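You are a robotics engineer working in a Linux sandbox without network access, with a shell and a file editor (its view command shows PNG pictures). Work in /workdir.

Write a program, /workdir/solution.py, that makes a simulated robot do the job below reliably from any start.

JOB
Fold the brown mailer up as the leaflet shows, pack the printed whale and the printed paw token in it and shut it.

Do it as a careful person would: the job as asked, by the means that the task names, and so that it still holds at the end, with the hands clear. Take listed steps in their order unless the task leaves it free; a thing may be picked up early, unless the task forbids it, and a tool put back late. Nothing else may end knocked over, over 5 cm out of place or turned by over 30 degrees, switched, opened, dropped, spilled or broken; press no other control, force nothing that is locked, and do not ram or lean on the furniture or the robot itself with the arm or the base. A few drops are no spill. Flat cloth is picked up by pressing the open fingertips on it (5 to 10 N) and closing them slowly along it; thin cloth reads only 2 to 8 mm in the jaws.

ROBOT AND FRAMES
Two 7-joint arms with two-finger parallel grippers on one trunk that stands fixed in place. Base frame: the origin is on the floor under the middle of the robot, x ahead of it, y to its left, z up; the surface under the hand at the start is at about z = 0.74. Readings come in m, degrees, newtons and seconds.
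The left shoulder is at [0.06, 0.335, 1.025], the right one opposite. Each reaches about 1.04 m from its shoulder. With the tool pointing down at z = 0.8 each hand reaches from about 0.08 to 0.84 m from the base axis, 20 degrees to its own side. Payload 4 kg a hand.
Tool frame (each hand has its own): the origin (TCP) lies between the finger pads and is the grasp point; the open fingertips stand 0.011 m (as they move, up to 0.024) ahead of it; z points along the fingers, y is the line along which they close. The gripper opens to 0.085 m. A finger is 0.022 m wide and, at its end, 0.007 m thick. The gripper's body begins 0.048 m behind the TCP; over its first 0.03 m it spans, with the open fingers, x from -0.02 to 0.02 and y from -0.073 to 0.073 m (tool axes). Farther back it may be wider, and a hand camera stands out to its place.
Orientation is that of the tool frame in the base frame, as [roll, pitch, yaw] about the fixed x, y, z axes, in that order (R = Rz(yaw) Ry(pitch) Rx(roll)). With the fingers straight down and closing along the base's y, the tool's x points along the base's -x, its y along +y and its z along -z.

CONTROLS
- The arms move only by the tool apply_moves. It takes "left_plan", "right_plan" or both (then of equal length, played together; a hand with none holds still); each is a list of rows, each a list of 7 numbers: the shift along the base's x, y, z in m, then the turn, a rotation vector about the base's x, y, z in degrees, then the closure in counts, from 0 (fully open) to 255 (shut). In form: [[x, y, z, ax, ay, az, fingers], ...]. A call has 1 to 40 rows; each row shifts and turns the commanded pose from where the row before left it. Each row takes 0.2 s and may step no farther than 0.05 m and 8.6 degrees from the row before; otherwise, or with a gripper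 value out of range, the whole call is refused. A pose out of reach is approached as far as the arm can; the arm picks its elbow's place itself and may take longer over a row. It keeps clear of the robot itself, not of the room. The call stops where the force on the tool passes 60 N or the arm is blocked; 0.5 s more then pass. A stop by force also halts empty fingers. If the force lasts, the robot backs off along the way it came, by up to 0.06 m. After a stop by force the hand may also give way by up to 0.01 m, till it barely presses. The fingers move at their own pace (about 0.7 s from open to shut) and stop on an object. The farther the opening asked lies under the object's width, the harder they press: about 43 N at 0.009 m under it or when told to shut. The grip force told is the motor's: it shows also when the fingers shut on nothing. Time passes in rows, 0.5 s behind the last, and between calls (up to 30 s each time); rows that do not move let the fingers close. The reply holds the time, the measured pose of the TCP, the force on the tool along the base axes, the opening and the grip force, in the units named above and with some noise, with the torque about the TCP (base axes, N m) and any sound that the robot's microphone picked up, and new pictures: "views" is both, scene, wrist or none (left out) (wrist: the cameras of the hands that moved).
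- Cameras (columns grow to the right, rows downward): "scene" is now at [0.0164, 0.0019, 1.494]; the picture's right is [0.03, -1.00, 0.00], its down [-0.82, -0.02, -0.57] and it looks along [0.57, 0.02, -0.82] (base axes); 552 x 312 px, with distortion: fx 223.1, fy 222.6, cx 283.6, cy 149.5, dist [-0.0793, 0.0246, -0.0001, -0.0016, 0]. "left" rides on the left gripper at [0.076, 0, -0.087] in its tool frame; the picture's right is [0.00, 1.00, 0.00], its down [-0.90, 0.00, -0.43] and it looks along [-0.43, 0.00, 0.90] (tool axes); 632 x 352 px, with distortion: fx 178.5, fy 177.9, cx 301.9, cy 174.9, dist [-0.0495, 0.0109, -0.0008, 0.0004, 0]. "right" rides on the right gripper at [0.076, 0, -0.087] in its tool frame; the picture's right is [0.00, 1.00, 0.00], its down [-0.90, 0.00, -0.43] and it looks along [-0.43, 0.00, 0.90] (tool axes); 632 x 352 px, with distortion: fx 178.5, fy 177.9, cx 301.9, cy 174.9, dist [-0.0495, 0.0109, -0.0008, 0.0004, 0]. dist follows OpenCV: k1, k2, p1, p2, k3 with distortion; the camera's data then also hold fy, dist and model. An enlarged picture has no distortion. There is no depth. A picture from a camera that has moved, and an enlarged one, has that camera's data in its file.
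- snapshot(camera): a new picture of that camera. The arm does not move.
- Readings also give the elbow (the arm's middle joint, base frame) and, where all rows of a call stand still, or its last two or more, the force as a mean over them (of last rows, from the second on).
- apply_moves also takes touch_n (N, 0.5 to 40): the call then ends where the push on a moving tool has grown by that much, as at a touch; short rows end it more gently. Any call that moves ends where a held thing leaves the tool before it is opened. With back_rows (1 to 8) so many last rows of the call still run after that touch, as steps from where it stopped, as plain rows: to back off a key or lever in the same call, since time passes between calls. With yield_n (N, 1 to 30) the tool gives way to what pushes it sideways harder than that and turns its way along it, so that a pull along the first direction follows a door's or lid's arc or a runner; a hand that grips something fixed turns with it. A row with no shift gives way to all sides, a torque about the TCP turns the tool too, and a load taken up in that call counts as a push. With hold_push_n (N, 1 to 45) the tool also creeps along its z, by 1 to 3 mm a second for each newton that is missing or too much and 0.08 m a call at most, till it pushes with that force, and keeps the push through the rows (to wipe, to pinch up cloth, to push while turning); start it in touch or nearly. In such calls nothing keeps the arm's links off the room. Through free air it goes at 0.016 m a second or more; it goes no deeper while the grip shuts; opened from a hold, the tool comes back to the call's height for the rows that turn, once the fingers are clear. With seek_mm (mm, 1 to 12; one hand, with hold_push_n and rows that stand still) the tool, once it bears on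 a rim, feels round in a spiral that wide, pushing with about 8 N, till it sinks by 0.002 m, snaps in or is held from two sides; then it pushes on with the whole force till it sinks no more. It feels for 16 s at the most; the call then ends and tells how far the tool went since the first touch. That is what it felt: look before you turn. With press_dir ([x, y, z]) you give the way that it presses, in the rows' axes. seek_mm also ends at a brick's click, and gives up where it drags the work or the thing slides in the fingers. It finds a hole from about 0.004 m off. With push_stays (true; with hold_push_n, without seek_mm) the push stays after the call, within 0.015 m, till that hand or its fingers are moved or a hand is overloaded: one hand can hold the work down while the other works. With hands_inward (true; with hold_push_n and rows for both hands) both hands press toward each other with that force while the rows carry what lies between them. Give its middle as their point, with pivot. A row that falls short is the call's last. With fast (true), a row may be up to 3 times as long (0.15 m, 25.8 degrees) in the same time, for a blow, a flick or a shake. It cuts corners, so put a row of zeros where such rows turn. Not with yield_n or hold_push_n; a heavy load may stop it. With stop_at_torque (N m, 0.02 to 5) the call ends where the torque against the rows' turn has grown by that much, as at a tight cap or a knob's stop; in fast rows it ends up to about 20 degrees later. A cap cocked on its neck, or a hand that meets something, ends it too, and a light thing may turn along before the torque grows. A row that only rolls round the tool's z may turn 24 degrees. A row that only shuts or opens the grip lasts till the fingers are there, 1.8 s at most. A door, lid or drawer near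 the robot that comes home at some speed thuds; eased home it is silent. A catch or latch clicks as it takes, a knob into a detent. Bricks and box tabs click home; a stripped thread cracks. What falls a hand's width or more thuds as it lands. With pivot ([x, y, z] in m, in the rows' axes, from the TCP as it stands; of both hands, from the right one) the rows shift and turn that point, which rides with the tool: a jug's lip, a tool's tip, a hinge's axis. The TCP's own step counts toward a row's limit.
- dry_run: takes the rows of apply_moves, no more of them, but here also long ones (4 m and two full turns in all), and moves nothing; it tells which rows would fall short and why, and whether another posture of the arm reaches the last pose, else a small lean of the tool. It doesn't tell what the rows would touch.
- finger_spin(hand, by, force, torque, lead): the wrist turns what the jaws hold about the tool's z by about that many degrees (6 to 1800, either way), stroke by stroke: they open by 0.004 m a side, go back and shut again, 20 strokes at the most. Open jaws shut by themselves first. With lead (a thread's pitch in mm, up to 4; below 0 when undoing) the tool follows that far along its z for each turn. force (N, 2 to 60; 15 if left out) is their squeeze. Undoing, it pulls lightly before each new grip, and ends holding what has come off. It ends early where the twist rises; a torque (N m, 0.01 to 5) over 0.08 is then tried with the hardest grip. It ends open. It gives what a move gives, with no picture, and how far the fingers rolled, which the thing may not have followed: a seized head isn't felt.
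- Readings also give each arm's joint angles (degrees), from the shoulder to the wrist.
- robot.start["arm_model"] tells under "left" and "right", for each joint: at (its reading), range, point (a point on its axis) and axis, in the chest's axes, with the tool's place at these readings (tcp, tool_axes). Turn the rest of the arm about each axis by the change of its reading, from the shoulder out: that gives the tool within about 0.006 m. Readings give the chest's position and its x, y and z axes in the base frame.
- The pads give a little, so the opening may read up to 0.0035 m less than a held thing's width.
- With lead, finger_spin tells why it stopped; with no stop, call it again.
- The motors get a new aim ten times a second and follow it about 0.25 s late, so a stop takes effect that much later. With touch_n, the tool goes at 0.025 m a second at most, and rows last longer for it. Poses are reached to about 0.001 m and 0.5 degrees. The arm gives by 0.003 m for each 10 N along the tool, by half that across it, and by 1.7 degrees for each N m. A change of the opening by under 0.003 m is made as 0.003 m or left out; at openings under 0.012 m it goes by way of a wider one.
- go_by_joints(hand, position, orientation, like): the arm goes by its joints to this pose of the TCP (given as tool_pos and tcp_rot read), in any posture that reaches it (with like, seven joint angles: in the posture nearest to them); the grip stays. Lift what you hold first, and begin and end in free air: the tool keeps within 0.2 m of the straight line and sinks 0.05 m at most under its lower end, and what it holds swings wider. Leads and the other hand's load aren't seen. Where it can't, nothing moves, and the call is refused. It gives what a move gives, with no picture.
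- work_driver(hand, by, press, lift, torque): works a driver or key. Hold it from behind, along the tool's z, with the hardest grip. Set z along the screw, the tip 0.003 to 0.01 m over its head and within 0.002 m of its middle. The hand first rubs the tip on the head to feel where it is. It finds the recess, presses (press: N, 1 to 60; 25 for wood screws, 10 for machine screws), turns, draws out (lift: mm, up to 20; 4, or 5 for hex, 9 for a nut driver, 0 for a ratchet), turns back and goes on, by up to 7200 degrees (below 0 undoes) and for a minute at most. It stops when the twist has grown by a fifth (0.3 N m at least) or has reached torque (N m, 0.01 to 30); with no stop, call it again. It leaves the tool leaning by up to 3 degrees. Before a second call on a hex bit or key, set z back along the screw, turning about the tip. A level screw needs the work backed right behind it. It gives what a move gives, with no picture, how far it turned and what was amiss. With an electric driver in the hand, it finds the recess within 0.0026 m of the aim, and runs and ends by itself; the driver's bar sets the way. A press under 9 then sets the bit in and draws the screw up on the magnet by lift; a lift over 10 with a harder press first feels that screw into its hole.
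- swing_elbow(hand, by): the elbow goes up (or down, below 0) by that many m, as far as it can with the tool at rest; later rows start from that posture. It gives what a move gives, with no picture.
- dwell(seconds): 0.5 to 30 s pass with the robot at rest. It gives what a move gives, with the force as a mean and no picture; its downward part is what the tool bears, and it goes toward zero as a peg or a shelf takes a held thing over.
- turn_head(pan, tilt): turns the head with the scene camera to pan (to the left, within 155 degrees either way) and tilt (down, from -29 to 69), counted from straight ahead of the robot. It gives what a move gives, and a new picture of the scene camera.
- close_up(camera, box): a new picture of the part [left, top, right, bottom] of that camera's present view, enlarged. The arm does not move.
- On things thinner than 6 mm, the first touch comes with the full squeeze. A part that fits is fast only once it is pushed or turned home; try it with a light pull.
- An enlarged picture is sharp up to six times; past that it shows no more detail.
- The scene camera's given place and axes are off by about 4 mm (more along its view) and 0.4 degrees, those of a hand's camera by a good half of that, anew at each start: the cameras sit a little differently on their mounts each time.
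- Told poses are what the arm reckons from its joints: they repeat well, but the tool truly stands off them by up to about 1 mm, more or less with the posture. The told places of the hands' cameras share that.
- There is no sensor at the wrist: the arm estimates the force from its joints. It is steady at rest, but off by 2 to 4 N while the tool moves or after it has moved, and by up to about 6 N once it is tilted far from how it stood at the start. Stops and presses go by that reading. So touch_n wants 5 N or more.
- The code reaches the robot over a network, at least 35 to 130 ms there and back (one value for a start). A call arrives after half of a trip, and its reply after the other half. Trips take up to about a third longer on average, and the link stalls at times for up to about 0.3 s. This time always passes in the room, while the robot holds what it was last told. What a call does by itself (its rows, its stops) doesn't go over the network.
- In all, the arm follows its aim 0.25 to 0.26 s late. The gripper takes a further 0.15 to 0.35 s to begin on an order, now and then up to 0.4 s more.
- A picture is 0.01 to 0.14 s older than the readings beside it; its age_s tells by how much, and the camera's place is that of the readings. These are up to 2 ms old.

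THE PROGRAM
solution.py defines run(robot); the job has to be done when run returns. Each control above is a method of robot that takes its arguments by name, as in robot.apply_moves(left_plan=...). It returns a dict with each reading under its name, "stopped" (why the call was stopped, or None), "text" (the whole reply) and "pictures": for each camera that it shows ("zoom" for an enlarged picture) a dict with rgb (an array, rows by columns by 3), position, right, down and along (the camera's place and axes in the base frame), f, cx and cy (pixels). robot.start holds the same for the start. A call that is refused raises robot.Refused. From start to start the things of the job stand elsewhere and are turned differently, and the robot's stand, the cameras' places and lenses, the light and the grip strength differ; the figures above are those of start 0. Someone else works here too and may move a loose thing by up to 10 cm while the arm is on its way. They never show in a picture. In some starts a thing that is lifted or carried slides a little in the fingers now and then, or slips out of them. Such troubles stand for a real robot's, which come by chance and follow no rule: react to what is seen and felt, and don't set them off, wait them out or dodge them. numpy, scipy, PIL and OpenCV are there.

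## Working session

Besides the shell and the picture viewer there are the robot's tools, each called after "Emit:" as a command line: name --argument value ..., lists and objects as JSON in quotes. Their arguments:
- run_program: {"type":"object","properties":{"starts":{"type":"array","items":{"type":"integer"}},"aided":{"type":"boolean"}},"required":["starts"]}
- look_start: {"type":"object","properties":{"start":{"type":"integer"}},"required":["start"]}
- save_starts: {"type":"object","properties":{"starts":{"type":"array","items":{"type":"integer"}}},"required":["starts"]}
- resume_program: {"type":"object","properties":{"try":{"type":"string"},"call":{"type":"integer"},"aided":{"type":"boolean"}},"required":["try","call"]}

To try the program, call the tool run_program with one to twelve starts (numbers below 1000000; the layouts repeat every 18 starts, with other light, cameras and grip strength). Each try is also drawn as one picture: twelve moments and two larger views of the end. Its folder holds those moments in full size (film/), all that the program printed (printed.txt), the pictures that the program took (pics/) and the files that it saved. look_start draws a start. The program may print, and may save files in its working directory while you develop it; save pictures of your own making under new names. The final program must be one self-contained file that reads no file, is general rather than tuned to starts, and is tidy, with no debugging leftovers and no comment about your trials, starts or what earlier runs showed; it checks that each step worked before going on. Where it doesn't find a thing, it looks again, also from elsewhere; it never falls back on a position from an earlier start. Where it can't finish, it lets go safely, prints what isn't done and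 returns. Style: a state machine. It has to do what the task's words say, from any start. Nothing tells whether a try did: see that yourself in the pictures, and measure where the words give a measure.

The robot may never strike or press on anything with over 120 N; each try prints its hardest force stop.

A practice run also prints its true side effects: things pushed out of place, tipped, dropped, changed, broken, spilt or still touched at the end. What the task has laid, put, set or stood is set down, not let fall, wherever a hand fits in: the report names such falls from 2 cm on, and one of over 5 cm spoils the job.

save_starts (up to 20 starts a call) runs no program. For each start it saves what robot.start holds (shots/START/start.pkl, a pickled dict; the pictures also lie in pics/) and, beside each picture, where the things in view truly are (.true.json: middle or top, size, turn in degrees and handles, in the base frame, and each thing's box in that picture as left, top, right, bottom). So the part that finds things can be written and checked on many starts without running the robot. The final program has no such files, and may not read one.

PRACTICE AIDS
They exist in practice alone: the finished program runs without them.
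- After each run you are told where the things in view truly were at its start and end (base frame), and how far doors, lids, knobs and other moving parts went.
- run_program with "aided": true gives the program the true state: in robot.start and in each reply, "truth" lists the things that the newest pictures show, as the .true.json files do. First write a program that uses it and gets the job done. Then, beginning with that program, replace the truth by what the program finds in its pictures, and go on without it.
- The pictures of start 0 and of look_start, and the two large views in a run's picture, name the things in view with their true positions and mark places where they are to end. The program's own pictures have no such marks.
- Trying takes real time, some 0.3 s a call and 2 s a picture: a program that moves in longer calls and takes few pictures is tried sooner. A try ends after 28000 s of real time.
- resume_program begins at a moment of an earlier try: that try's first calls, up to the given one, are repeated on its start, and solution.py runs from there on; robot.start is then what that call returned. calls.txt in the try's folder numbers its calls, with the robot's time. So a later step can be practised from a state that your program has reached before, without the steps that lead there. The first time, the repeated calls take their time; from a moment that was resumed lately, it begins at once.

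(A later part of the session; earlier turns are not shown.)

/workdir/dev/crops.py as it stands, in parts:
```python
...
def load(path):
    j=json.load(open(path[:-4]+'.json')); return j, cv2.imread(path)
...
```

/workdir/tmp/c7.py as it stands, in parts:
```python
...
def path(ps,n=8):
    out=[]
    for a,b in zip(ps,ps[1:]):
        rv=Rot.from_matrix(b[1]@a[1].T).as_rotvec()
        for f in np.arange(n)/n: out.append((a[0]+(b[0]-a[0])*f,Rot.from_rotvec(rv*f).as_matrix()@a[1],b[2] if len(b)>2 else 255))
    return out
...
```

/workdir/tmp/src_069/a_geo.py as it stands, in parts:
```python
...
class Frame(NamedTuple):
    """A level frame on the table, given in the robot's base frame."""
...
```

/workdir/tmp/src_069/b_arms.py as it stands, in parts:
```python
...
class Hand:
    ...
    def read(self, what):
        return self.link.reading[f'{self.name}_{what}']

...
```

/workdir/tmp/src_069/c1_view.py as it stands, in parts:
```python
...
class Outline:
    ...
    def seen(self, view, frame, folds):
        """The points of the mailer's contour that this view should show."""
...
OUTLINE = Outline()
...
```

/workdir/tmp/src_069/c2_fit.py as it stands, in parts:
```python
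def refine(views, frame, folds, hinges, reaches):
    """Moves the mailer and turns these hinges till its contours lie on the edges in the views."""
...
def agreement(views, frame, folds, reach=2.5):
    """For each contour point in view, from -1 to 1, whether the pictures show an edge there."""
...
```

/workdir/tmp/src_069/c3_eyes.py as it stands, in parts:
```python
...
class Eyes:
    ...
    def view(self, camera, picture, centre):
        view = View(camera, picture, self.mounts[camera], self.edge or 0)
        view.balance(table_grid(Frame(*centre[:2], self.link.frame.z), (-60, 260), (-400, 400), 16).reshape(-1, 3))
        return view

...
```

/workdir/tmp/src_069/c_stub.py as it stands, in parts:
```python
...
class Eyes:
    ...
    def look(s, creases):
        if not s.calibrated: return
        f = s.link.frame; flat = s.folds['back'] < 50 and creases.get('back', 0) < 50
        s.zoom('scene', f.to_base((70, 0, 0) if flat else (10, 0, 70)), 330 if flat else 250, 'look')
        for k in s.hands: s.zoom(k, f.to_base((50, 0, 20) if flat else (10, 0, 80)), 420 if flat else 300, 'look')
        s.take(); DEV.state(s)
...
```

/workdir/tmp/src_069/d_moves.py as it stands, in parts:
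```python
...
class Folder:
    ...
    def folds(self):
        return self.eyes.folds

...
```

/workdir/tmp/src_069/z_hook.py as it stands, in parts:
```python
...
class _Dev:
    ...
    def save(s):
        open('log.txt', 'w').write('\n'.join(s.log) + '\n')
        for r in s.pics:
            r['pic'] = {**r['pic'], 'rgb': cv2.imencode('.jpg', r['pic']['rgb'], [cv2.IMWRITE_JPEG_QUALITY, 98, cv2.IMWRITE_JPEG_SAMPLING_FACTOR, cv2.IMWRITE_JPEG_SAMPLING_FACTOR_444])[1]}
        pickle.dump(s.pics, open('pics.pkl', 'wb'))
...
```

Emit:
run_program --starts '[121]' --aided true

```text
start 121: the program ran to its end; ended at 200 s after 89 calls; force stops 0; side effects: none; picture: runs/071_start121/film.png
truly, at the start (base frame, m): brown mailer middle [0.482, -0.008, 0.741], turned -82.0 degrees; printed whale middle [0.564, 0.201, 0.748], turned 81.0 degrees; brown mailer inside top [0.486, -0.008, 0.743], turned -82.0 degrees; printed paw token middle [0.498, -0.409, 0.748], turned -71.0 degrees; brown mailer left inner wall middle [0.457, 0.168, 0.741], turned to -0.0 degrees (shut 90.0, open 0.0); brown mailer left wall top middle [0.461, 0.136, 0.741], turned to -0.0 degrees (shut 90.0, open 0.0); brown mailer left back ear middle [0.544, 0.103, 0.741], turned to 0.0 degrees (shut 90.0, open 0.0); brown mailer left outer wall middle [0.466, 0.104, 0.741], turned to -0.0 degrees (shut 90.0, open 0.0); brown mailer left lid wing middle [0.622, 0.106, 0.741], turned to 0.0 degrees (shut 90.0, open 0.0); brown mailer right inner wall middle [0.506, -0.184, 0.741], turned to -0.0 degrees (shut 90.0, open 0.0); brown mailer left front ear middle [0.391, 0.081, 0.741], turned to -0.0 degrees (shut 90.0, open 0.0); brown mailer right wall top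 middle [0.502, -0.153, 0.741], turned to -0.0 degrees (shut 90.0, open 0.0); brown mailer back wall middle [0.559, 0.003, 0.741], turned to -0.0 degrees (shut 90.0, open 0.0); brown mailer right outer wall middle [0.497, -0.12, 0.741], turned to -0.0 degrees (shut 90.0, open 0.0); brown mailer right front ear middle [0.419, -0.119, 0.741], turned to -0.0 degrees (shut 90.0, open 0.0); brown mailer lid middle [0.636, 0.013, 0.741], turned to -0.0 degrees (shut 90.0, open 0.0)
truly, at the end (base frame, m): brown mailer middle [0.38, -0.014, 0.742], turned -92.0 degrees; printed whale middle [0.564, 0.201, 0.748], turned 81.0 degrees; brown mailer inside top [0.384, -0.014, 0.743], turned -92.0 degrees; printed paw token middle [0.498, -0.409, 0.748], turned -71.0 degrees; brown mailer right lid wing middle [0.429, -0.109, 0.848], turned to 0.0 degrees (shut 90.0, open 0.0); brown mailer left inner wall middle [0.386, 0.164, 0.742], turned to -0.0 degrees (shut 90.0, open 0.0); brown mailer right inner wall middle [0.374, -0.191, 0.741], turned to 0.3 degrees (shut 90.0, open 0.0); brown mailer left lid wing middle [0.435, 0.078, 0.848], turned to 0.0 degrees (shut 90.0, open 0.0); brown mailer left wall top middle [0.385, 0.132, 0.742], turned to 0.0 degrees (shut 90.0, open 0.0); brown mailer right wall top middle [0.375, -0.159, 0.742], turned to -0.4 degrees (shut 90.0, open 0.0); brown mailer left front ear middle [0.331, 0.089, 0.769], turned to -0.4 degrees (shut 90.0, open 0.0); brown mailer right back ear middle [0.432, -0.116, 0.769], turned to -13.0 degrees (shut 90.0, open 0.0); brown mailer right front ear middle [0.325, -0.113, 0.769], turned to -0.4 degrees (shut 90.0, open 0.0); brown mailer left back ear middle [0.438, 0.085, 0.769], turned to -13.0 degrees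 (shut 90.0, open 0.0); brown mailer left outer wall middle [0.384, 0.099, 0.742], turned to 0.0 degrees (shut 90.0, open 0.0); brown mailer right outer wall middle [0.376, -0.127, 0.742], turned to 0.0 degrees (shut 90.0, open 0.0)
truly, parts that move: brown mailer left inner wall turns from 90 (shut) to 0 (open) degrees: -0 at the start, -0 to -0 on the way, -0 at the end; brown mailer left wall top turns from 90 (shut) to 0 (open) degrees: -0 at the start, -0 to -0 on the way, 0 at the end; brown mailer left back ear turns from 90 (shut) to 0 (open) degrees: 0 at the start, -27.8 to 0 on the way, -13 at the end; brown mailer left outer wall turns from 90 (shut) to 0 (open) degrees: -0 at the start, -0 to 0.1 on the way, 0 at the end; brown mailer left lid wing turns from 90 (shut) to 0 (open) degrees: 0 at the start, 0 to 0 on the way, 0 at the end; brown mailer right inner wall turns from 90 (shut) to 0 (open) degrees: -0 at the start, -0 to 1 on the way, 0.3 at the end; brown mailer left front ear turns from 90 (shut) to 0 (open) degrees: -0 at the start, -14.3 to -0 on the way, -0.4 at the end; brown mailer right wall top turns from 90 (shut) to 0 (open) degrees: -0 at the start, -0.4 to 1 on the way, -0.4 at the end
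#17 t37 find the blank: M(482,-8,741,8,t0) | err [-0.1 -0.1 -0.1] fit0.00
edge 331.9 z 740.1
#29 t59 slide the blank to the: M(381,-12,742,-1,t0) | err [ 0.7 -0.2 0.4] fit0.94
#49 t96 lift the lid: BA=27 M(380,-14,742,-2,t0) | err [ 0.6 -0.1 -0. ] fit0.93
#66 t145 raise the front wall: FR=84 BA=27 M(381,-14,742,-2,t0) | err [-0.4 -0.1 0. ] fit0.86
#89 t200 raise the back wall: FR=84 BA=88 LBE=-13 RBE=-13 M(380,-14,742,-2,t0) | err [0.1 0.1 0.1] fit0.75
The mailer is folded, packed and shut.
real 269s
```

```bash
cd /workdir; cat > dev/r121.py <<'EOF'
import pickle, sys, json, glob, numpy as np, cv2
sys.path.insert(0,'/workdir'); import solution as S
from PIL import Image
P=pickle.load(open('runs/071_start121/pics.pkl','rb'))
mounts={q['cam']:q['mount'] for q in P[-4:]}
print({k:np.round(v,2).tolist() for k,v in mounts.items()})
print(sorted(glob.glob('runs/070_start121/pics/*.png'))[-22:])
print(open(sorted(glob.glob('runs/070_start121/pics/095*.json'))[0]).read()[:900])
EOF
python3 dev/r121.py; sed -n 1,110p src/a_geo.py | grep -n "floor" 
```

```text
{'scene': [0.54, -0.45, 4.65, -0.11, 0.2, 0.26], 'left': [1.28, 2.32, 1.09, -0.02, -0.23, -0.13], 'right': [1.66, -0.92, -0.96, 0.05, -0.06, 0.0]}
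['runs/070_start121/pics/051_zoom.png', 'runs/070_start121/pics/052_zoom.png', 'runs/070_start121/pics/054_right.png', 'runs/070_start121/pics/074_zoom.png', 'runs/070_start121/pics/075_zoom.png', 'runs/070_start121/pics/076_zoom.png', 'runs/070_start121/pics/077_zoom.png', 'runs/070_start121/pics/080_left.png', 'runs/070_start121/pics/095_zoom.png', 'runs/070_start121/pics/096_zoom.png', 'runs/070_start121/pics/097_zoom.png', 'runs/070_start121/pics/098_zoom.png', 'runs/070_start121/pics/101_left.png', 'runs/070_start121/pics/116_zoom.png', 'runs/070_start121/pics/117_zoom.png', 'runs/070_start121/pics/118_zoom.png', 'runs/070_start121/pics/119_zoom.png', 'runs/070_start121/pics/121_left.png', 'runs/070_start121/pics/135_zoom.png', 'runs/070_start121/pics/136_zoom.png', 'runs/070_start121/pics/137_zoom.png', 'runs/070_start121/pics/138_zoom.png']
{"position": [0.0158, -0.0, 1.4932], "right": [-0.0009, -1.0, 0.0], "down": [-0.8285, 0.0007, -0.5601], "along": [0.5601, -0.0005, -0.8285], "f": 683.4, "cx": 267.3, "cy": 106.0, "age_s": 0.039}
4:lies on the table under the middle of the floor panel, u points to the lid, v to the left, z up.
100:    """A convex piece of the flat blank, hinged to its parent. The floor may tip up on its back edge."""
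```

```bash
cd /workdir; cat >> dev/r121.py <<'EOF'
def load(n):
    p=json.load(open(f'runs/070_start121/pics/{n:03d}_zoom.json')); p['rgb']=np.array(Image.open(f'runs/070_start121/pics/{n:03d}_zoom.png').convert('RGB')); return p
class L: frame=S.Frame(380,-14,740.1,-2); reading={'pictures':{}}
e=S.Eyes(L,{}); e.edge=331.9; e.mounts=mounts; e.folds['back']=27
for first in (74,95,116,135):
    V=[e.view(c,load(first+k),np.array([380,-14,740])) for k,c in enumerate(('scene','left','right','scene'))]
    e.three_views=lambda flat: V[:3]; e.overview=lambda: V[3]
    if first==74: e.look(['back'],[{'back':30}])
    else: e.look(['front'],[{'front':85,'floor':0},{'front':85,'floor':28}])
    print(first, np.round(L.frame,1), {k:round(v) for k,v in e.folds.items() if abs(v)>2}, round(S.agreement(V[:3],L.frame,e.folds).mean(),2), [round(S.agreement([v],L.frame,e.folds).mean(),2) for v in V[:3]])
    if first==95:
        ims=[]
        for v in V[:3]:
            im=cv2.resize(v.picture['rgb'],None,fx=1.5,fy=1.5); c=S.OUTLINE.seen(v,L.frame,e.folds)
            for p in c.pixels: cv2.circle(im,tuple((p*1.5+.25).round().astype(int).tolist()),1,(0,0,255),-1)
            ims.append(im)
        w=max(i.shape[1] for i in ims)
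        Image.fromarray(np.vstack([np.pad(i,((0,0),(0,w-i.shape[1]),(0,0))) for i in ims])).save('tmp/a.png')
        for fl in (0,15,20,24,28,32,36,40):
            f={**e.folds,'floor':fl,'front':85}; fr,f=S.refine(V[:3],L.frame,f,['front','back','floor'],(8,5,3)); print(fl,np.round(fr,1),{k:round(v) for k,v in f.items() if abs(v)>2},round(S.agreement(V[:3],fr,f).mean(),2))
EOF
python3 dev/r121.py | tail -13; sed -n 95,175p src/a_geo.py
```

```text
{'scene': [0.54, -0.45, 4.65, -0.11, 0.2, 0.26], 'left': [1.28, 2.32, 1.09, -0.02, -0.23, -0.13], 'right': [1.66, -0.92, -0.96, 0.05, -0.06, 0.0]}
['runs/070_start121/pics/051_zoom.png', 'runs/070_start121/pics/052_zoom.png', 'runs/070_start121/pics/054_right.png', 'runs/070_start121/pics/074_zoom.png', 'runs/070_start121/pics/075_zoom.png', 'runs/070_start121/pics/076_zoom.png', 'runs/070_start121/pics/077_zoom.png', 'runs/070_start121/pics/080_left.png', 'runs/070_start121/pics/095_zoom.png', 'runs/070_start121/pics/096_zoom.png', 'runs/070_start121/pics/097_zoom.png', 'runs/070_start121/pics/098_zoom.png', 'runs/070_start121/pics/101_left.png', 'runs/070_start121/pics/116_zoom.png', 'runs/070_start121/pics/117_zoom.png', 'runs/070_start121/pics/118_zoom.png', 'runs/070_start121/pics/119_zoom.png', 'runs/070_start121/pics/121_left.png', 'runs/070_start121/pics/135_zoom.png', 'runs/070_start121/pics/136_zoom.png', 'runs/070_start121/pics/137_zoom.png', 'runs/070_start121/pics/138_zoom.png']
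{"position": [0.0158, -0.0, 1.4932], "right": [-0.0009, -1.0, 0.0], "down": [-0.8285, 0.0007, -0.5601], "along": [0.5601, -0.0005, -0.8285], "f": 683.4, "cx": 267.3, "cy": 106.0, "age_s": 0.039}
WALL_TOP = 62.4
SIDES = {1: 'left', -1: 'right'}


class Panel(NamedTuple):
    """A convex piece of the flat blank, hinged to its parent. The floor may tip up on its back edge."""
    parent: str
    hinge: tuple
    outward: tuple
    outline: np.ndarray


def lay_out_blank():
    panels = {}

    def add(name, parent, hinge, outward, outline):
        panels[name] = Panel(parent, hinge, outward, np.array(outline, float))

    def mirrored(half):
        return half + [(u, -v) for u, v in half[::-1]]

    add('floor', '', (49, 0), (-1, 0), mirrored([(-49, 83), (49, 83)]))
    add('front', 'floor', (-49, 0), (-1, 0), mirrored([(-49, 80), (-107.8, 80)]))
    add('back', 'floor', (49, 0), (1, 0), mirrored([(49, 80), (108, 80)]))
    add('lid', 'back', (108, 0), (1, 0), mirrored([(108, 72), (202.5, 72)]))
    add('tuck', 'lid', (202.5, 0), (1, 0), mirrored([(202.5, 67), (236, 67), (249.3, 61.3), (255.2, 48)]))
    ear = [(52, 80), (106, 80), (104.6, 99), (90.4, 124.6), (56, 124.6), (52, 120)]
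    for s, side in SIDES.items():
        for name, parent, hinge, outline in (
                ('front ear', 'front', 80, [(-u, v) for u, v in ear]),
                ('back ear', 'back', 80, ear),
                ('outer', 'floor', 83, [(-50.3, 83), (50.3, 83), (50.3, 142.4), (-50.3, 142.4)]),
                ('top', f'{side} outer', 142.4, [(-46.4, 142.4), (46.4, 142.4), (46.4, 149), (-46.4, 149)]),
                ('inner', f'{side} top', 149, [(-46.4, 149), (46.4, 149), (43, 206.3), (-43, 206.3)]),
                ('wing', 'lid', 72, [(110, 72), (196.5, 72), (178.5, 121.7), (149.5, 121.7),
                                     (124.3, 100.5), (114.8, 87)])):
            add(f'{side} {name}', parent, (0, s * hinge), (0, s), [(u, s * v) for u, v in outline])
    return panels


PANELS = lay_out_blank()
FLAT = dict.fromkeys(PANELS, 0.0)
TRAY = {**FLAT, 'front': 90, 'back': 89,
        **{f'{side} {name}': 90 for side in SIDES.values()
           for name in ('front ear', 'back ear', 'outer', 'top', 'inner')}}


def placed(name, folds):
    """Turn and shift that take a point of the flat blank to its place on the folded panel."""
    if not name:
        return np.eye(3), np.zeros(3)
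    panel = PANELS[name]
    R, t = placed(panel.parent, folds)
    hinge = np.array([*panel.hinge, CARD / 2])
    fold = rotation((panel.outward[1], -panel.outward[0], 0), folds.get(name, 0))
    return R @ fold, t + R @ (hinge - fold @ hinge)


def outer_face(name, folds, u, v):
    R, t = placed(name, folds)
    return R @ (u, v, 0) + t


def outside(outline, points):
    """How far points lie outside a convex outline; below zero inside."""
    along = np.roll(outline, -1, 0) - outline
    normals = along[:, ::-1] * (1, -1) / np.linalg.norm(along, axis=1)[:, None]
    normals *= -np.sign(((outline.mean(0) - outline) * normals).sum())
    return (points[:, :2] @ normals.T - (outline * normals).sum(1)).max(1)


# ----------------------------------------------------------------------------------- fingers

FULL_GAP = 85.3


def tool_axes(z, x):
    z = unit(z)
    x = unit(np.asarray(x, float) - z * (z @ x))
    return np.column_stack([x, np.cross(z, x), z])
Traceback (most recent call last):
  File "/workdir/dev/r121.py", line 14, in <module>
    V=[e.view(c,load(first+k),np.array([380,-14,740])) for k,c in enumerate(('scene','left','right','scene'))]
       ~~~~~~^^^^^^^^^^^^^^^^^^^^^^^^^^^^^^^^^^^^^^^^^
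  File "/workdir/solution.py", line 1722, in _kept
    DEV.keep(sys._getframe(3).f_code.co_name, camera, picture, self.link); DEV.pics[-1].update(mount=self.mounts[camera], belief=dict(self.folds), centre=np.array(centre), edge=self.edge)
             ~~~~~~~~~~~~~^^^
ValueError: call stack is not deep enough
```

View /workdir/tmp/a.png

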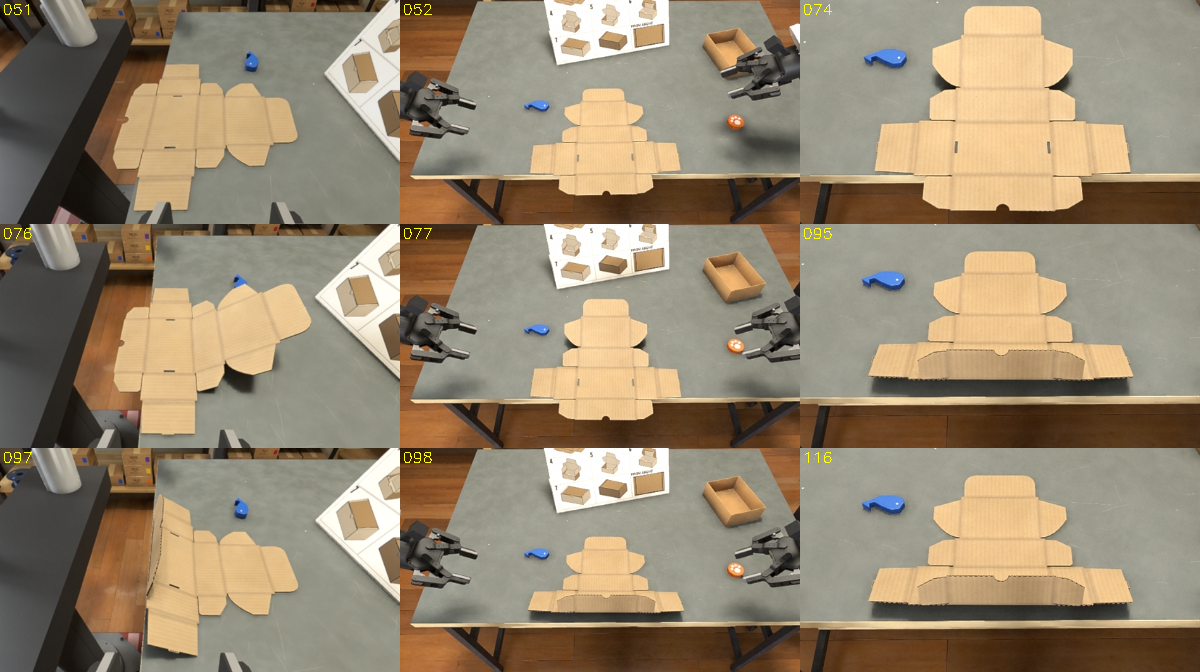

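```bash
cd /workdir; sed -i "s#sys.path.insert(0,'/workdir'); import solution as S#sys.path.insert(0,'/workdir/tmp'); import solution_070 as S#" dev/r121.py; python3 dev/r121.py | tail -12
```

```text
74 [ 3.794e+02 -1.410e+01  7.401e+02 -7.000e-01] {'back': 28, 'tuck': 2} 0.93 [np.float64(0.95), np.float64(0.95), np.float64(0.9)]
95 [ 3.795e+02 -1.390e+01  7.401e+02 -5.000e-01] {'floor': 28, 'front': 68, 'back': 29, 'tuck': 2} 0.81 [np.float64(0.79), np.float64(0.89), np.float64(0.74)]
0 [ 3.809e+02 -1.440e+01  7.401e+02 -4.000e-01] {'front': 91, 'back': 22, 'tuck': 2} -0.23
15 [ 3.797e+02 -1.390e+01  7.401e+02 -5.000e-01] {'floor': 28, 'front': 69, 'back': 28, 'tuck': 2} 0.81
20 [ 3.798e+02 -1.390e+01  7.401e+02 -5.000e-01] {'floor': 27, 'front': 74, 'back': 28, 'tuck': 2} 0.71
24 [ 3.798e+02 -1.390e+01  7.401e+02 -5.000e-01] {'floor': 27, 'front': 83, 'back': 28, 'tuck': 2} 0.79
28 [ 3.798e+02 -1.390e+01  7.401e+02 -5.000e-01] {'floor': 27, 'front': 83, 'back': 28, 'tuck': 2} 0.79
32 [ 3.798e+02 -1.390e+01  7.401e+02 -5.000e-01] {'floor': 27, 'front': 83, 'back': 28, 'tuck': 2} 0.79
36 [ 3.798e+02 -1.390e+01  7.401e+02 -5.000e-01] {'floor': 27, 'front': 94, 'back': 28, 'tuck': 2} 0.71
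40 [ 3.799e+02 -1.400e+01  7.401e+02 -5.000e-01] {'floor': 28, 'front': 92, 'back': 28, 'tuck': 2} 0.7
116 [ 3.788e+02 -1.380e+01  7.401e+02 -4.000e-01] {'floor': 28, 'front': 69, 'back': 29, 'tuck': 2, 'right front ear': 2, 'right inner': -3} 0.79 [np.float64(0.8), np.float64(0.86), np.float64(0.71)]
135 [ 3.788e+02 -1.390e+01  7.401e+02 -4.000e-01] {'floor': 28, 'front': 68, 'back': 29, 'tuck': 2, 'right inner': -3} 0.8 [np.float64(0.75), np.float64(0.88), np.float64(0.76)]
```

View /workdir/tmp/a.png

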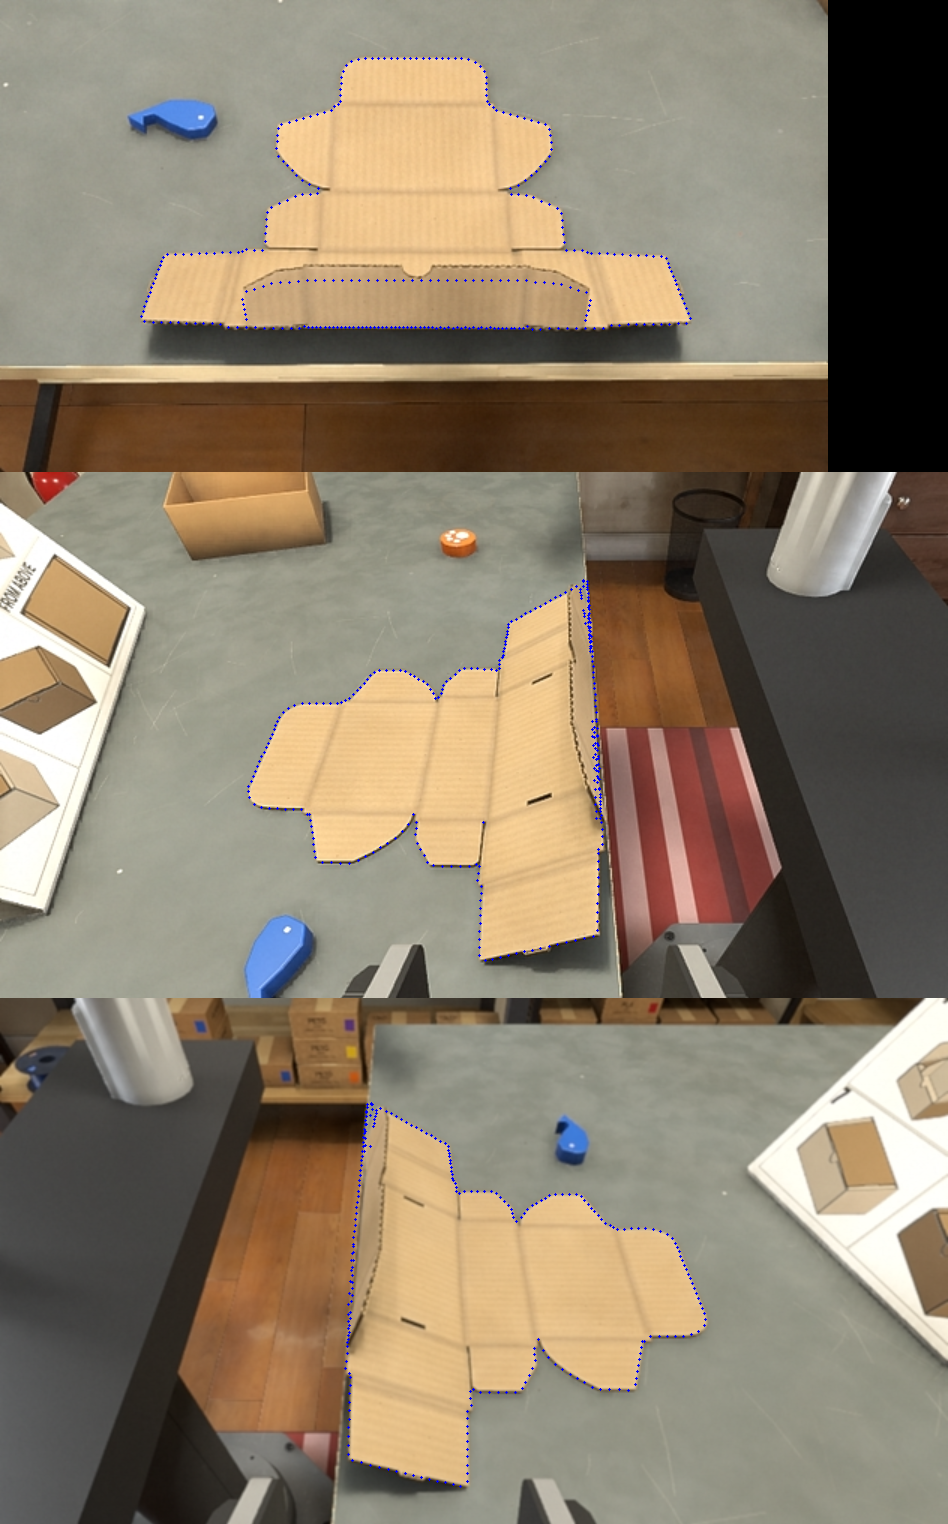

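```bash
cd /workdir; ls -la runs/*/pics.pkl | awk '{print $9, int($5/1e6)}' | tr '\n' ' '; nproc; head -30 src/a_geo.py
```

```text
runs/041_start16/pics.pkl 7 runs/042_start12/pics.pkl 5 runs/042_start13/pics.pkl 5 runs/042_start2/pics.pkl 5 runs/042_start8/pics.pkl 5 runs/042_start9/pics.pkl 5 runs/043_start0/pics.pkl 1 runs/044_start0/pics.pkl 25 runs/045_start0/pics.pkl 7 runs/046_start0/pics.pkl 7 runs/047_start0/pics.pkl 7 runs/048_start0/pics.pkl 2 runs/049_start0/pics.pkl 2 runs/050_start0/pics.pkl 7 runs/051_start1/pics.pkl 23 runs/051_start15/pics.pkl 23 runs/051_start16/pics.pkl 23 runs/051_start5/pics.pkl 23 runs/051_start8/pics.pkl 23 runs/053_start5/pics.pkl 4 runs/054_start9/pics.pkl 9 runs/055_start9/pics.pkl 4 runs/056_start9/pics.pkl 17 runs/057_start10/pics.pkl 7 runs/057_start2/pics.pkl 8 runs/057_start3/pics.pkl 9 runs/057_start4/pics.pkl 9 runs/057_start6/pics.pkl 9 runs/057_start7/pics.pkl 9 runs/058_start18/pics.pkl 10 runs/058_start23/pics.pkl 2 runs/058_start27/pics.pkl 9 runs/058_start29/pics.pkl 11 runs/058_start30/pics.pkl 4 runs/058_start31/pics.pkl 12 runs/058_start32/pics.pkl 11 runs/058_start35/pics.pkl 10 runs/061_start19/pics.pkl 9 runs/061_start20/pics.pkl 12 runs/061_start21/pics.pkl 9 runs/061_start22/pics.pkl 11 runs/061_start23/pics.pkl 10 runs/061_start24/pics.pkl 9 runs/061_start30/pics.pkl 10 runs/061_start34/pics.pkl 9 runs/062_start25/pics.pkl 12 runs/062_start26/pics.pkl 12 runs/062_start28/pics.pkl 15 runs/062_start45/pics.pkl 17 runs/063_start25/pics.pkl 12 runs/063_start26/pics.pkl 12 runs/063_start45/pics.pkl 12 runs/064_start19/pics.pkl 11 runs/064_start20/pics.pkl 15 runs/064_start22/pics.pkl 14 runs/064_start25/pics.pkl 12 runs/064_start26/pics.pkl 12 runs/064_start45/pics.pkl 17 runs/066_start103/pics.pkl 0 runs/067_start103/pics.pkl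 0 runs/068_start103/pics.pkl 0 runs/069_start103/pics.pkl 1 runs/071_start121/pics.pkl 2 2
"""Folds the flat brown mailer, packs the whale and the paw token in it and shuts it.

Lengths are in mm and angles in degrees. Work poses are given in the mailer's frame: the origin
lies on the table under the middle of the floor panel, u points to the lid, v to the left, z up.
"""
import re
from contextlib import suppress
from functools import lru_cache
from itertools import product
from typing import NamedTuple

import cv2
import numpy as np
from scipy.optimize import least_squares
from scipy.spatial.transform import Rotation


class Trouble(Exception):
    """A step went wrong; the state machine backs off, looks and tries again."""


# ---------------------------------------------------------------------------------- geometry

UP = np.array([0.0, 0.0, 1.0])


def unit(v):
    return np.asarray(v, float) / np.linalg.norm(v)
```

```bash
cd /workdir; cat > dev/scans.py <<'EOF'
import pickle, sys, json, glob, numpy as np, cv2
cv2.setNumThreads(1)
sys.path.insert(0,'/workdir/tmp'); import solution_070 as S
from PIL import Image
def curves(V, frame, folds, name):
    free = name.endswith(('ear', 'wing', 'tuck', 'front', 'back'))
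    angles = np.arange(-9, 125 if free else 94, 1.5 if name in ('back', 'lid') else 3)
    out=[]
    for a in angles:
        f={**folds,name:a}; row=[]
        for v in V:
            c=S.OUTLINE.seen(v,frame,f); m=S.agreement([v],frame,f)
            row.append((c.pixels.astype(np.float32),c.normals.astype(np.float16),m.astype(np.float16),S.OUTLINE.panel[c.chosen].astype(np.int8)))
        out.append(row)
    return angles,out
def do(path):
    P=pickle.load(open(path,'rb')); res=[]
    for i,r in enumerate(P):
        if 'creases' not in r or 'mount' not in r or [q['cam'] for q in P[i:i+3]]!=['scene','left','right'] or not r['T']: continue
        hinges,outcomes=r['creases']
        if not hinges or r['step'].startswith('slide'): continue
        class L: frame=S.Frame(*r['frame']); reading={'pictures':{}}
        e=S.Eyes(L,{}); e.edge=r['edge']; V=[]
        for q in P[i:i+3]:
            e.mounts[q['cam']]=q['mount']; V.append(e.view(q['cam'],{**q['pic'],'rgb':cv2.imdecode(q['pic']['rgb'],1)},q['centre']))
        last=P[min(i+3,len(P)-1)]; truth=last['folds']; m=last['T']['brown mailer']
        straight={n:0 for n in ('lid','tuck','left wing','right wing') if abs(r['belief'][n])<20}
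        G=[{**r['belief'],**straight,**o} for o in outcomes]
        frame=S.Frame(m['centre'][0]*1000,m['centre'][1]*1000,r['frame'][2],m['yaw']+90) if m['tilt']<5 else L.frame
        g=min(G,key=lambda g: sum(abs(g[n]-truth.get(n,g[n])) for n in g)+abs(g['floor']-m['tilt']))
        frame,_=S.refine(V,frame,g,[],(12,6))
        for name in hinges:
            if name in truth and any(k in r['step'] for k in ('wall','lid','wing','ear','tuck')):
                res.append(dict(run=path[5:-9],n=r['n'],step=r['step'],name=name,true=truth[name],guess=g[name],tilt=m['tilt'],curve=curves(V,frame,g,name)))
    pickle.dump(res,open('tmp/scan_'+path[5:-9]+'.pk','wb')); return len(res)
if __name__=='__main__':
    from multiprocessing import Pool
    paths=[p for p in sorted(glob.glob('runs/*/pics.pkl')) if p[5:8]>='057']
    with Pool(2) as p: print(p.map(do,paths,1))
EOF
time OMP_NUM_THREADS=1 OPENBLAS_NUM_THREADS=1 python3 dev/scans.py; du -ch tmp/scan_*.pk | tail -1
```

```text
[14, 14, 14, 14, 14, 14, 14, 0, 14, 14, 5, 14, 14, 14, 14, 15, 14, 14, 14, 14, 14, 14, 13, 13, 17, 19, 14, 14, 10, 14, 15, 14, 14, 14, 20, 0, 0, 0, 0, 3]
306M	total
real	7m19.544s
user	14m20.153s
sys	0m0.924s
```

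```bash
cd /workdir; cat > dev/scan_eval.py <<'EOF'
import pickle, glob, json, sys, numpy as np
from collections import defaultdict
from scipy.spatial.distance import cdist
R=[r for p in sorted(glob.glob('tmp/scan_*.pk')) for r in pickle.load(open(p,'rb'))]
def dens(px,s): return np.exp(-cdist(px,px,'sqeuclidean')/(2*s*s)).sum(1) if len(px) else np.ones(0)
out=[]
for r in R:
    A,rows=r['curve']; sc=defaultdict(list)
    for row in rows:
        m=np.concatenate([v[2].astype(float) for v in row])
        sc['old'].append(500*m.mean() if r['name']=='lid' else m.sum())
        for s in (2,3,4):
            d=np.concatenate([dens(v[0],s) for v in row])
            sc[f'd{s}'].append((m/d).sum()*{2:1.1,3:1.4,4:1.8}[s])
            sc[f'p{s}'].append(np.where(m>0,m/d,m).sum()*{2:1.1,3:1.4,4:1.8}[s])
    out.append({**{k:r[k] for k in ('run','n','step','name','true','guess','tilt')},'A':A,'sc':{k:np.array(v) for k,v in sc.items()}})
pickle.dump(out,open('tmp/scores.pk','wb'))
EOF
time python3 dev/scan_eval.py
cat > dev/scan_sum.py <<'EOF'
import pickle, numpy as np
from collections import defaultdict
O=pickle.load(open('tmp/scores.pk','rb')); G=defaultdict(list)
for r in O:
    g=r['name'].replace('left ','').replace('right ','')
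    if g=='front': g+=' tipped' if r['tilt']>5 else ''
    if g=='back': g+=' '+r['step'][:5]
    G[g].append(r)
for g,L in G.items():
    line=f'{g:14s} n={len(L):3d}'
    for k in L[0]['sc']:
        mar=[];err=[]
        for r in L:
            s=r['sc'][k]-0.03*np.abs(r['A']-r['guess']); near=np.abs(r['A']-r['true'])<=(4 if g=='lid' else 7)
            mar.append(s[near].max()-s[~near].max()); err.append(abs(r['A'][s.argmax()]-r['true']))
        line+=f' | {k} {sum(np.array(mar)<0)} {min(mar):.0f}/{np.median(mar):.0f}'
    print(line)
EOF
python3 dev/scan_sum.py
```

```text
back lift      n= 36 | old 0 272/314 | d2 0 258/294 | p2 0 277/316 | d3 0 248/281 | p3 0 305/346 | d4 0 244/276 | p4 0 349/395
front          n= 21 | old 0 25/79 | d2 0 23/73 | p2 0 22/98 | d3 0 20/69 | p3 0 18/108 | d4 0 19/67 | p4 0 16/126
back raise     n= 37 | old 1 -462/382 | d2 1 -458/348 | p2 1 -477/383 | d3 1 -454/354 | p3 1 -531/456 | d4 1 -448/356 | p4 1 -612/541
front ear      n= 67 | old 0 0/5 | d2 0 1/4 | p2 0 1/4 | d3 0 1/4 | p3 0 1/4 | d4 0 1/3 | p4 0 0/4
back ear       n= 67 | old 4 -3/6 | d2 0 0/5 | p2 0 0/5 | d3 0 1/6 | p3 0 2/7 | d4 0 2/6 | p4 0 3/8
back squar     n= 34 | old 0 272/385 | d2 0 253/349 | p2 0 284/384 | d3 0 271/372 | p3 0 343/456 | d4 0 268/372 | p4 0 417/541
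outer          n= 67 | old 0 86/127 | d2 0 58/75 | p2 0 78/102 | d3 0 48/62 | p3 0 85/113 | d4 0 46/58 | p4 0 103/135
tuck           n= 36 | old 4 -72/65 | d2 4 -73/67 | p2 4 -77/68 | d3 4 -78/75 | p3 4 -98/80 | d4 4 -82/79 | p4 4 -129/92
wing           n= 61 | old 0 2/10 | d2 0 0/8 | p2 2 -0/10 | d3 0 1/11 | p3 0 2/13 | d4 0 1/12 | p4 0 3/16
lid            n= 34 | old 6 -56/13 | d2 7 -57/2 | p2 7 -70/3 | d3 4 -53/3 | p3 4 -79/5 | d4 4 -50/3 | p4 4 -90/6
front tipped   n= 17 | old 0 3/52 | d2 0 12/50 | p2 0 18/60 | d3 0 14/48 | p3 0 22/64 | d4 0 15/47 | p4 0 30/72
back shut      n=  3 | old 0 58/73 | d2 0 34/42 | p2 0 27/30 | d3 0 31/33 | p3 0 28/29 | d4 0 30/30 | p4 0 27/29
real	2m1.214s
user	2m0.641s
sys	0m0.371s
```

```bash
cd /workdir; cat >> dev/scan_sum.py <<'EOF'
for g in ('lid','tuck','back raise'):
    for r in G[g]:
        est={k:r['A'][(s-0.03*np.abs(r['A']-r['guess'])).argmax()] for k,s in r['sc'].items() if k in ('old','d3','d4','p3','p4')}
        if g=='lid' or max(abs(v-r['true']) for v in est.values())>7: print(g,r['run'],r['n'],round(r['true'],1),r['guess'],*[f'{k}={v}' for k,v in est.items()])
EOF
python3 dev/scan_sum.py | tail -n +13
```

```text
lid 057_start10 317 91.4 90 old=93.0 d3=93.0 p3=93.0 d4=93.0 p4=93.0
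lid 057_start2 326 91.4 90 old=93.0 d3=93.0 p3=93.0 d4=93.0 p4=93.0
lid 057_start3 326 91.5 90 old=93.0 d3=93.0 p3=93.0 d4=93.0 p4=93.0
lid 057_start4 328 91.4 90 old=93.0 d3=91.5 p3=91.5 d4=93.0 p4=93.0
lid 057_start6 318 91.5 90 old=93.0 d3=93.0 p3=93.0 d4=93.0 p4=93.0
lid 057_start7 348 91.4 90 old=93.0 d3=93.0 p3=93.0 d4=93.0 p4=93.0
lid 058_start18 330 91.4 90 old=93.0 d3=91.5 p3=91.5 d4=91.5 p4=91.5
lid 058_start27 328 91.4 90 old=93.0 d3=93.0 p3=93.0 d4=93.0 p4=93.0
lid 058_start29 363 91.5 90 old=93.0 d3=93.0 p3=93.0 d4=93.0 p4=93.0
lid 058_start31 359 91.4 90 old=93.0 d3=93.0 p3=93.0 d4=93.0 p4=93.0
lid 058_start32 341 91.4 90 old=93.0 d3=93.0 p3=93.0 d4=93.0 p4=93.0
lid 058_start35 342 91.5 90 old=93.0 d3=93.0 p3=93.0 d4=93.0 p4=93.0
lid 061_start19 330 91.4 90 old=93.0 d3=93.0 p3=93.0 d4=93.0 p4=93.0
lid 061_start20 359 91.5 90 old=93.0 d3=93.0 p3=93.0 d4=93.0 p4=93.0
lid 061_start21 340 91.5 90 old=93.0 d3=93.0 p3=93.0 d4=93.0 p4=93.0
lid 061_start22 341 91.4 90 old=93.0 d3=93.0 p3=93.0 d4=93.0 p4=93.0
lid 061_start23 340 91.4 90 old=93.0 d3=93.0 p3=93.0 d4=93.0 p4=93.0
lid 061_start24 350 91.4 90 old=93.0 d3=93.0 p3=93.0 d4=93.0 p4=93.0
lid 061_start30 328 91.4 90 old=93.0 d3=93.0 p3=93.0 d4=93.0 p4=93.0
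lid 061_start34 333 91.4 90 old=93.0 d3=93.0 p3=93.0 d4=93.0 p4=93.0
lid 062_start28 436 91.4 90 old=93.0 d3=91.5 p3=91.5 d4=91.5 p4=91.5
lid 062_start45 462 1.5 40 old=-9.0 d3=-9.0 p3=-9.0 d4=-9.0 p4=-9.0
lid 062_start45 474 1.5 40 old=-9.0 d3=-9.0 p3=-9.0 d4=-9.0 p4=-9.0
lid 063_start25 401 91.4 90 old=93.0 d3=88.5 p3=93.0 d4=93.0 p4=93.0
lid 063_start26 400 91.5 90 old=93.0 d3=93.0 p3=93.0 d4=93.0 p4=93.0
lid 064_start19 382 91.4 90 old=93.0 d3=93.0 p3=93.0 d4=93.0 p4=93.0
lid 064_start20 420 91.5 90 old=93.0 d3=93.0 p3=93.0 d4=93.0 p4=93.0
lid 064_start22 415 91.4 90 old=93.0 d3=93.0 p3=93.0 d4=93.0 p4=93.0
lid 064_start25 410 91.4 90 old=93.0 d3=93.0 p3=93.0 d4=93.0 p4=93.0
lid 064_start26 409 91.4 90 old=93.0 d3=93.0 p3=93.0 d4=93.0 p4=93.0
lid 064_start45 421 1.6 40 old=6.0 d3=6.0 p3=6.0 d4=6.0 p4=6.0
lid 064_start45 428 1.6 40 old=6.0 d3=4.5 p3=4.5 d4=4.5 p4=4.5
lid 064_start45 435 1.6 40 old=6.0 d3=4.5 p3=4.5 d4=4.5 p4=4.5
lid 064_start45 442 1.6 40 old=6.0 d3=6.0 p3=6.0 d4=6.0 p4=6.0
tuck 062_start25 440 -0.5 60 old=15 d3=15 p3=15 d4=15 p4=15
tuck 062_start25 460 -0.5 60 old=-9 d3=-9 p3=-9 d4=-9 p4=-9
tuck 062_start28 369 0.9 60 old=-9 d3=39 p3=-9 d4=39 p4=-9
tuck 062_start28 384 67.0 60 old=-3 d3=78 p3=-3 d4=78 p4=-3
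back raise 058_start30 119 27.0 87 old=0.0 d3=0.0 p3=0.0 d4=0.0 p4=0.0
```

```bash
cd /workdir; cat > tmp/e.py <<'EOF'
exec(open('dev/scan_sum.py').read().split("for g,L in G.items()")[0])
for k in ('old','p3','p4'):
    m=[]
    for r in G['lid']:
        if r['true']>88:
            s=r['sc'][k]-0.03*np.abs(r['A']-r['guess']); m.append(s[r['A']>86].max()-s[r['A']<86].max())
    print(k,np.sort(m).round())
for g in ('front','front tipped','back ear','front ear','wing','tuck','outer'):
    for k in ('old','p4'):
        e=[r['A'][(r['sc'][k]-0.03*np.abs(r['A']-r['guess'])).argmax()]-r['true'] for r in G[g] if not r['run'].startswith('062')]
        print(g,k,np.percentile(e,[0,10,50,90,100]).round(1))
EOF
python3 tmp/e.py
```

```text
old [12. 13. 14. 14. 14. 14. 15. 15. 15. 15. 15. 15. 16. 16. 16. 17. 21. 21.
 23. 23. 24. 24. 25. 27. 27. 28. 28. 29.]
p3 [ 6.  6.  6.  6.  7.  7.  7.  7.  7.  7.  8.  8.  8.  9.  9.  9.  9. 10.
 10. 10. 10. 11. 11. 11. 12. 12. 13. 19.]
p4 [ 7.  8.  8.  8.  8.  9.  9.  9. 10. 10. 10. 10. 10. 10. 11. 11. 12. 12.
 12. 13. 13. 13. 14. 14. 15. 16. 18. 24.]
front old [-0.8 -0.5  0.1  1.6  2.4]
front p4 [-0.8 -0.5 -0.   1.   2.4]
front tipped old [-3.7 -3.6 -2.7  0.3  0.6]
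front tipped p4 [-3.7 -3.6 -2.4  0.4  0.6]
back ear old [-2.2  0.   3.5  6.4  9.8]
back ear p4 [-2.2 -0.3  0.7  2.8  3.5]
front ear old [-4.9 -2.3 -0.   3.4  6.1]
front ear p4 [-6.6 -3.3 -0.5  3.1  5.5]
wing old [-6.  -0.1  1.3  4.4  5.8]
wing p4 [-1.5 -0.9  0.6  3.1  4.3]
tuck old [-1.2 -0.7  1.   2.4  2.8]
tuck p4 [-1.2 -0.5  1.6  2.4  2.8]
outer old [0.4 0.5 0.5 0.5 3.5]
outer p4 [0.4 0.5 0.5 0.5 3.5]
```

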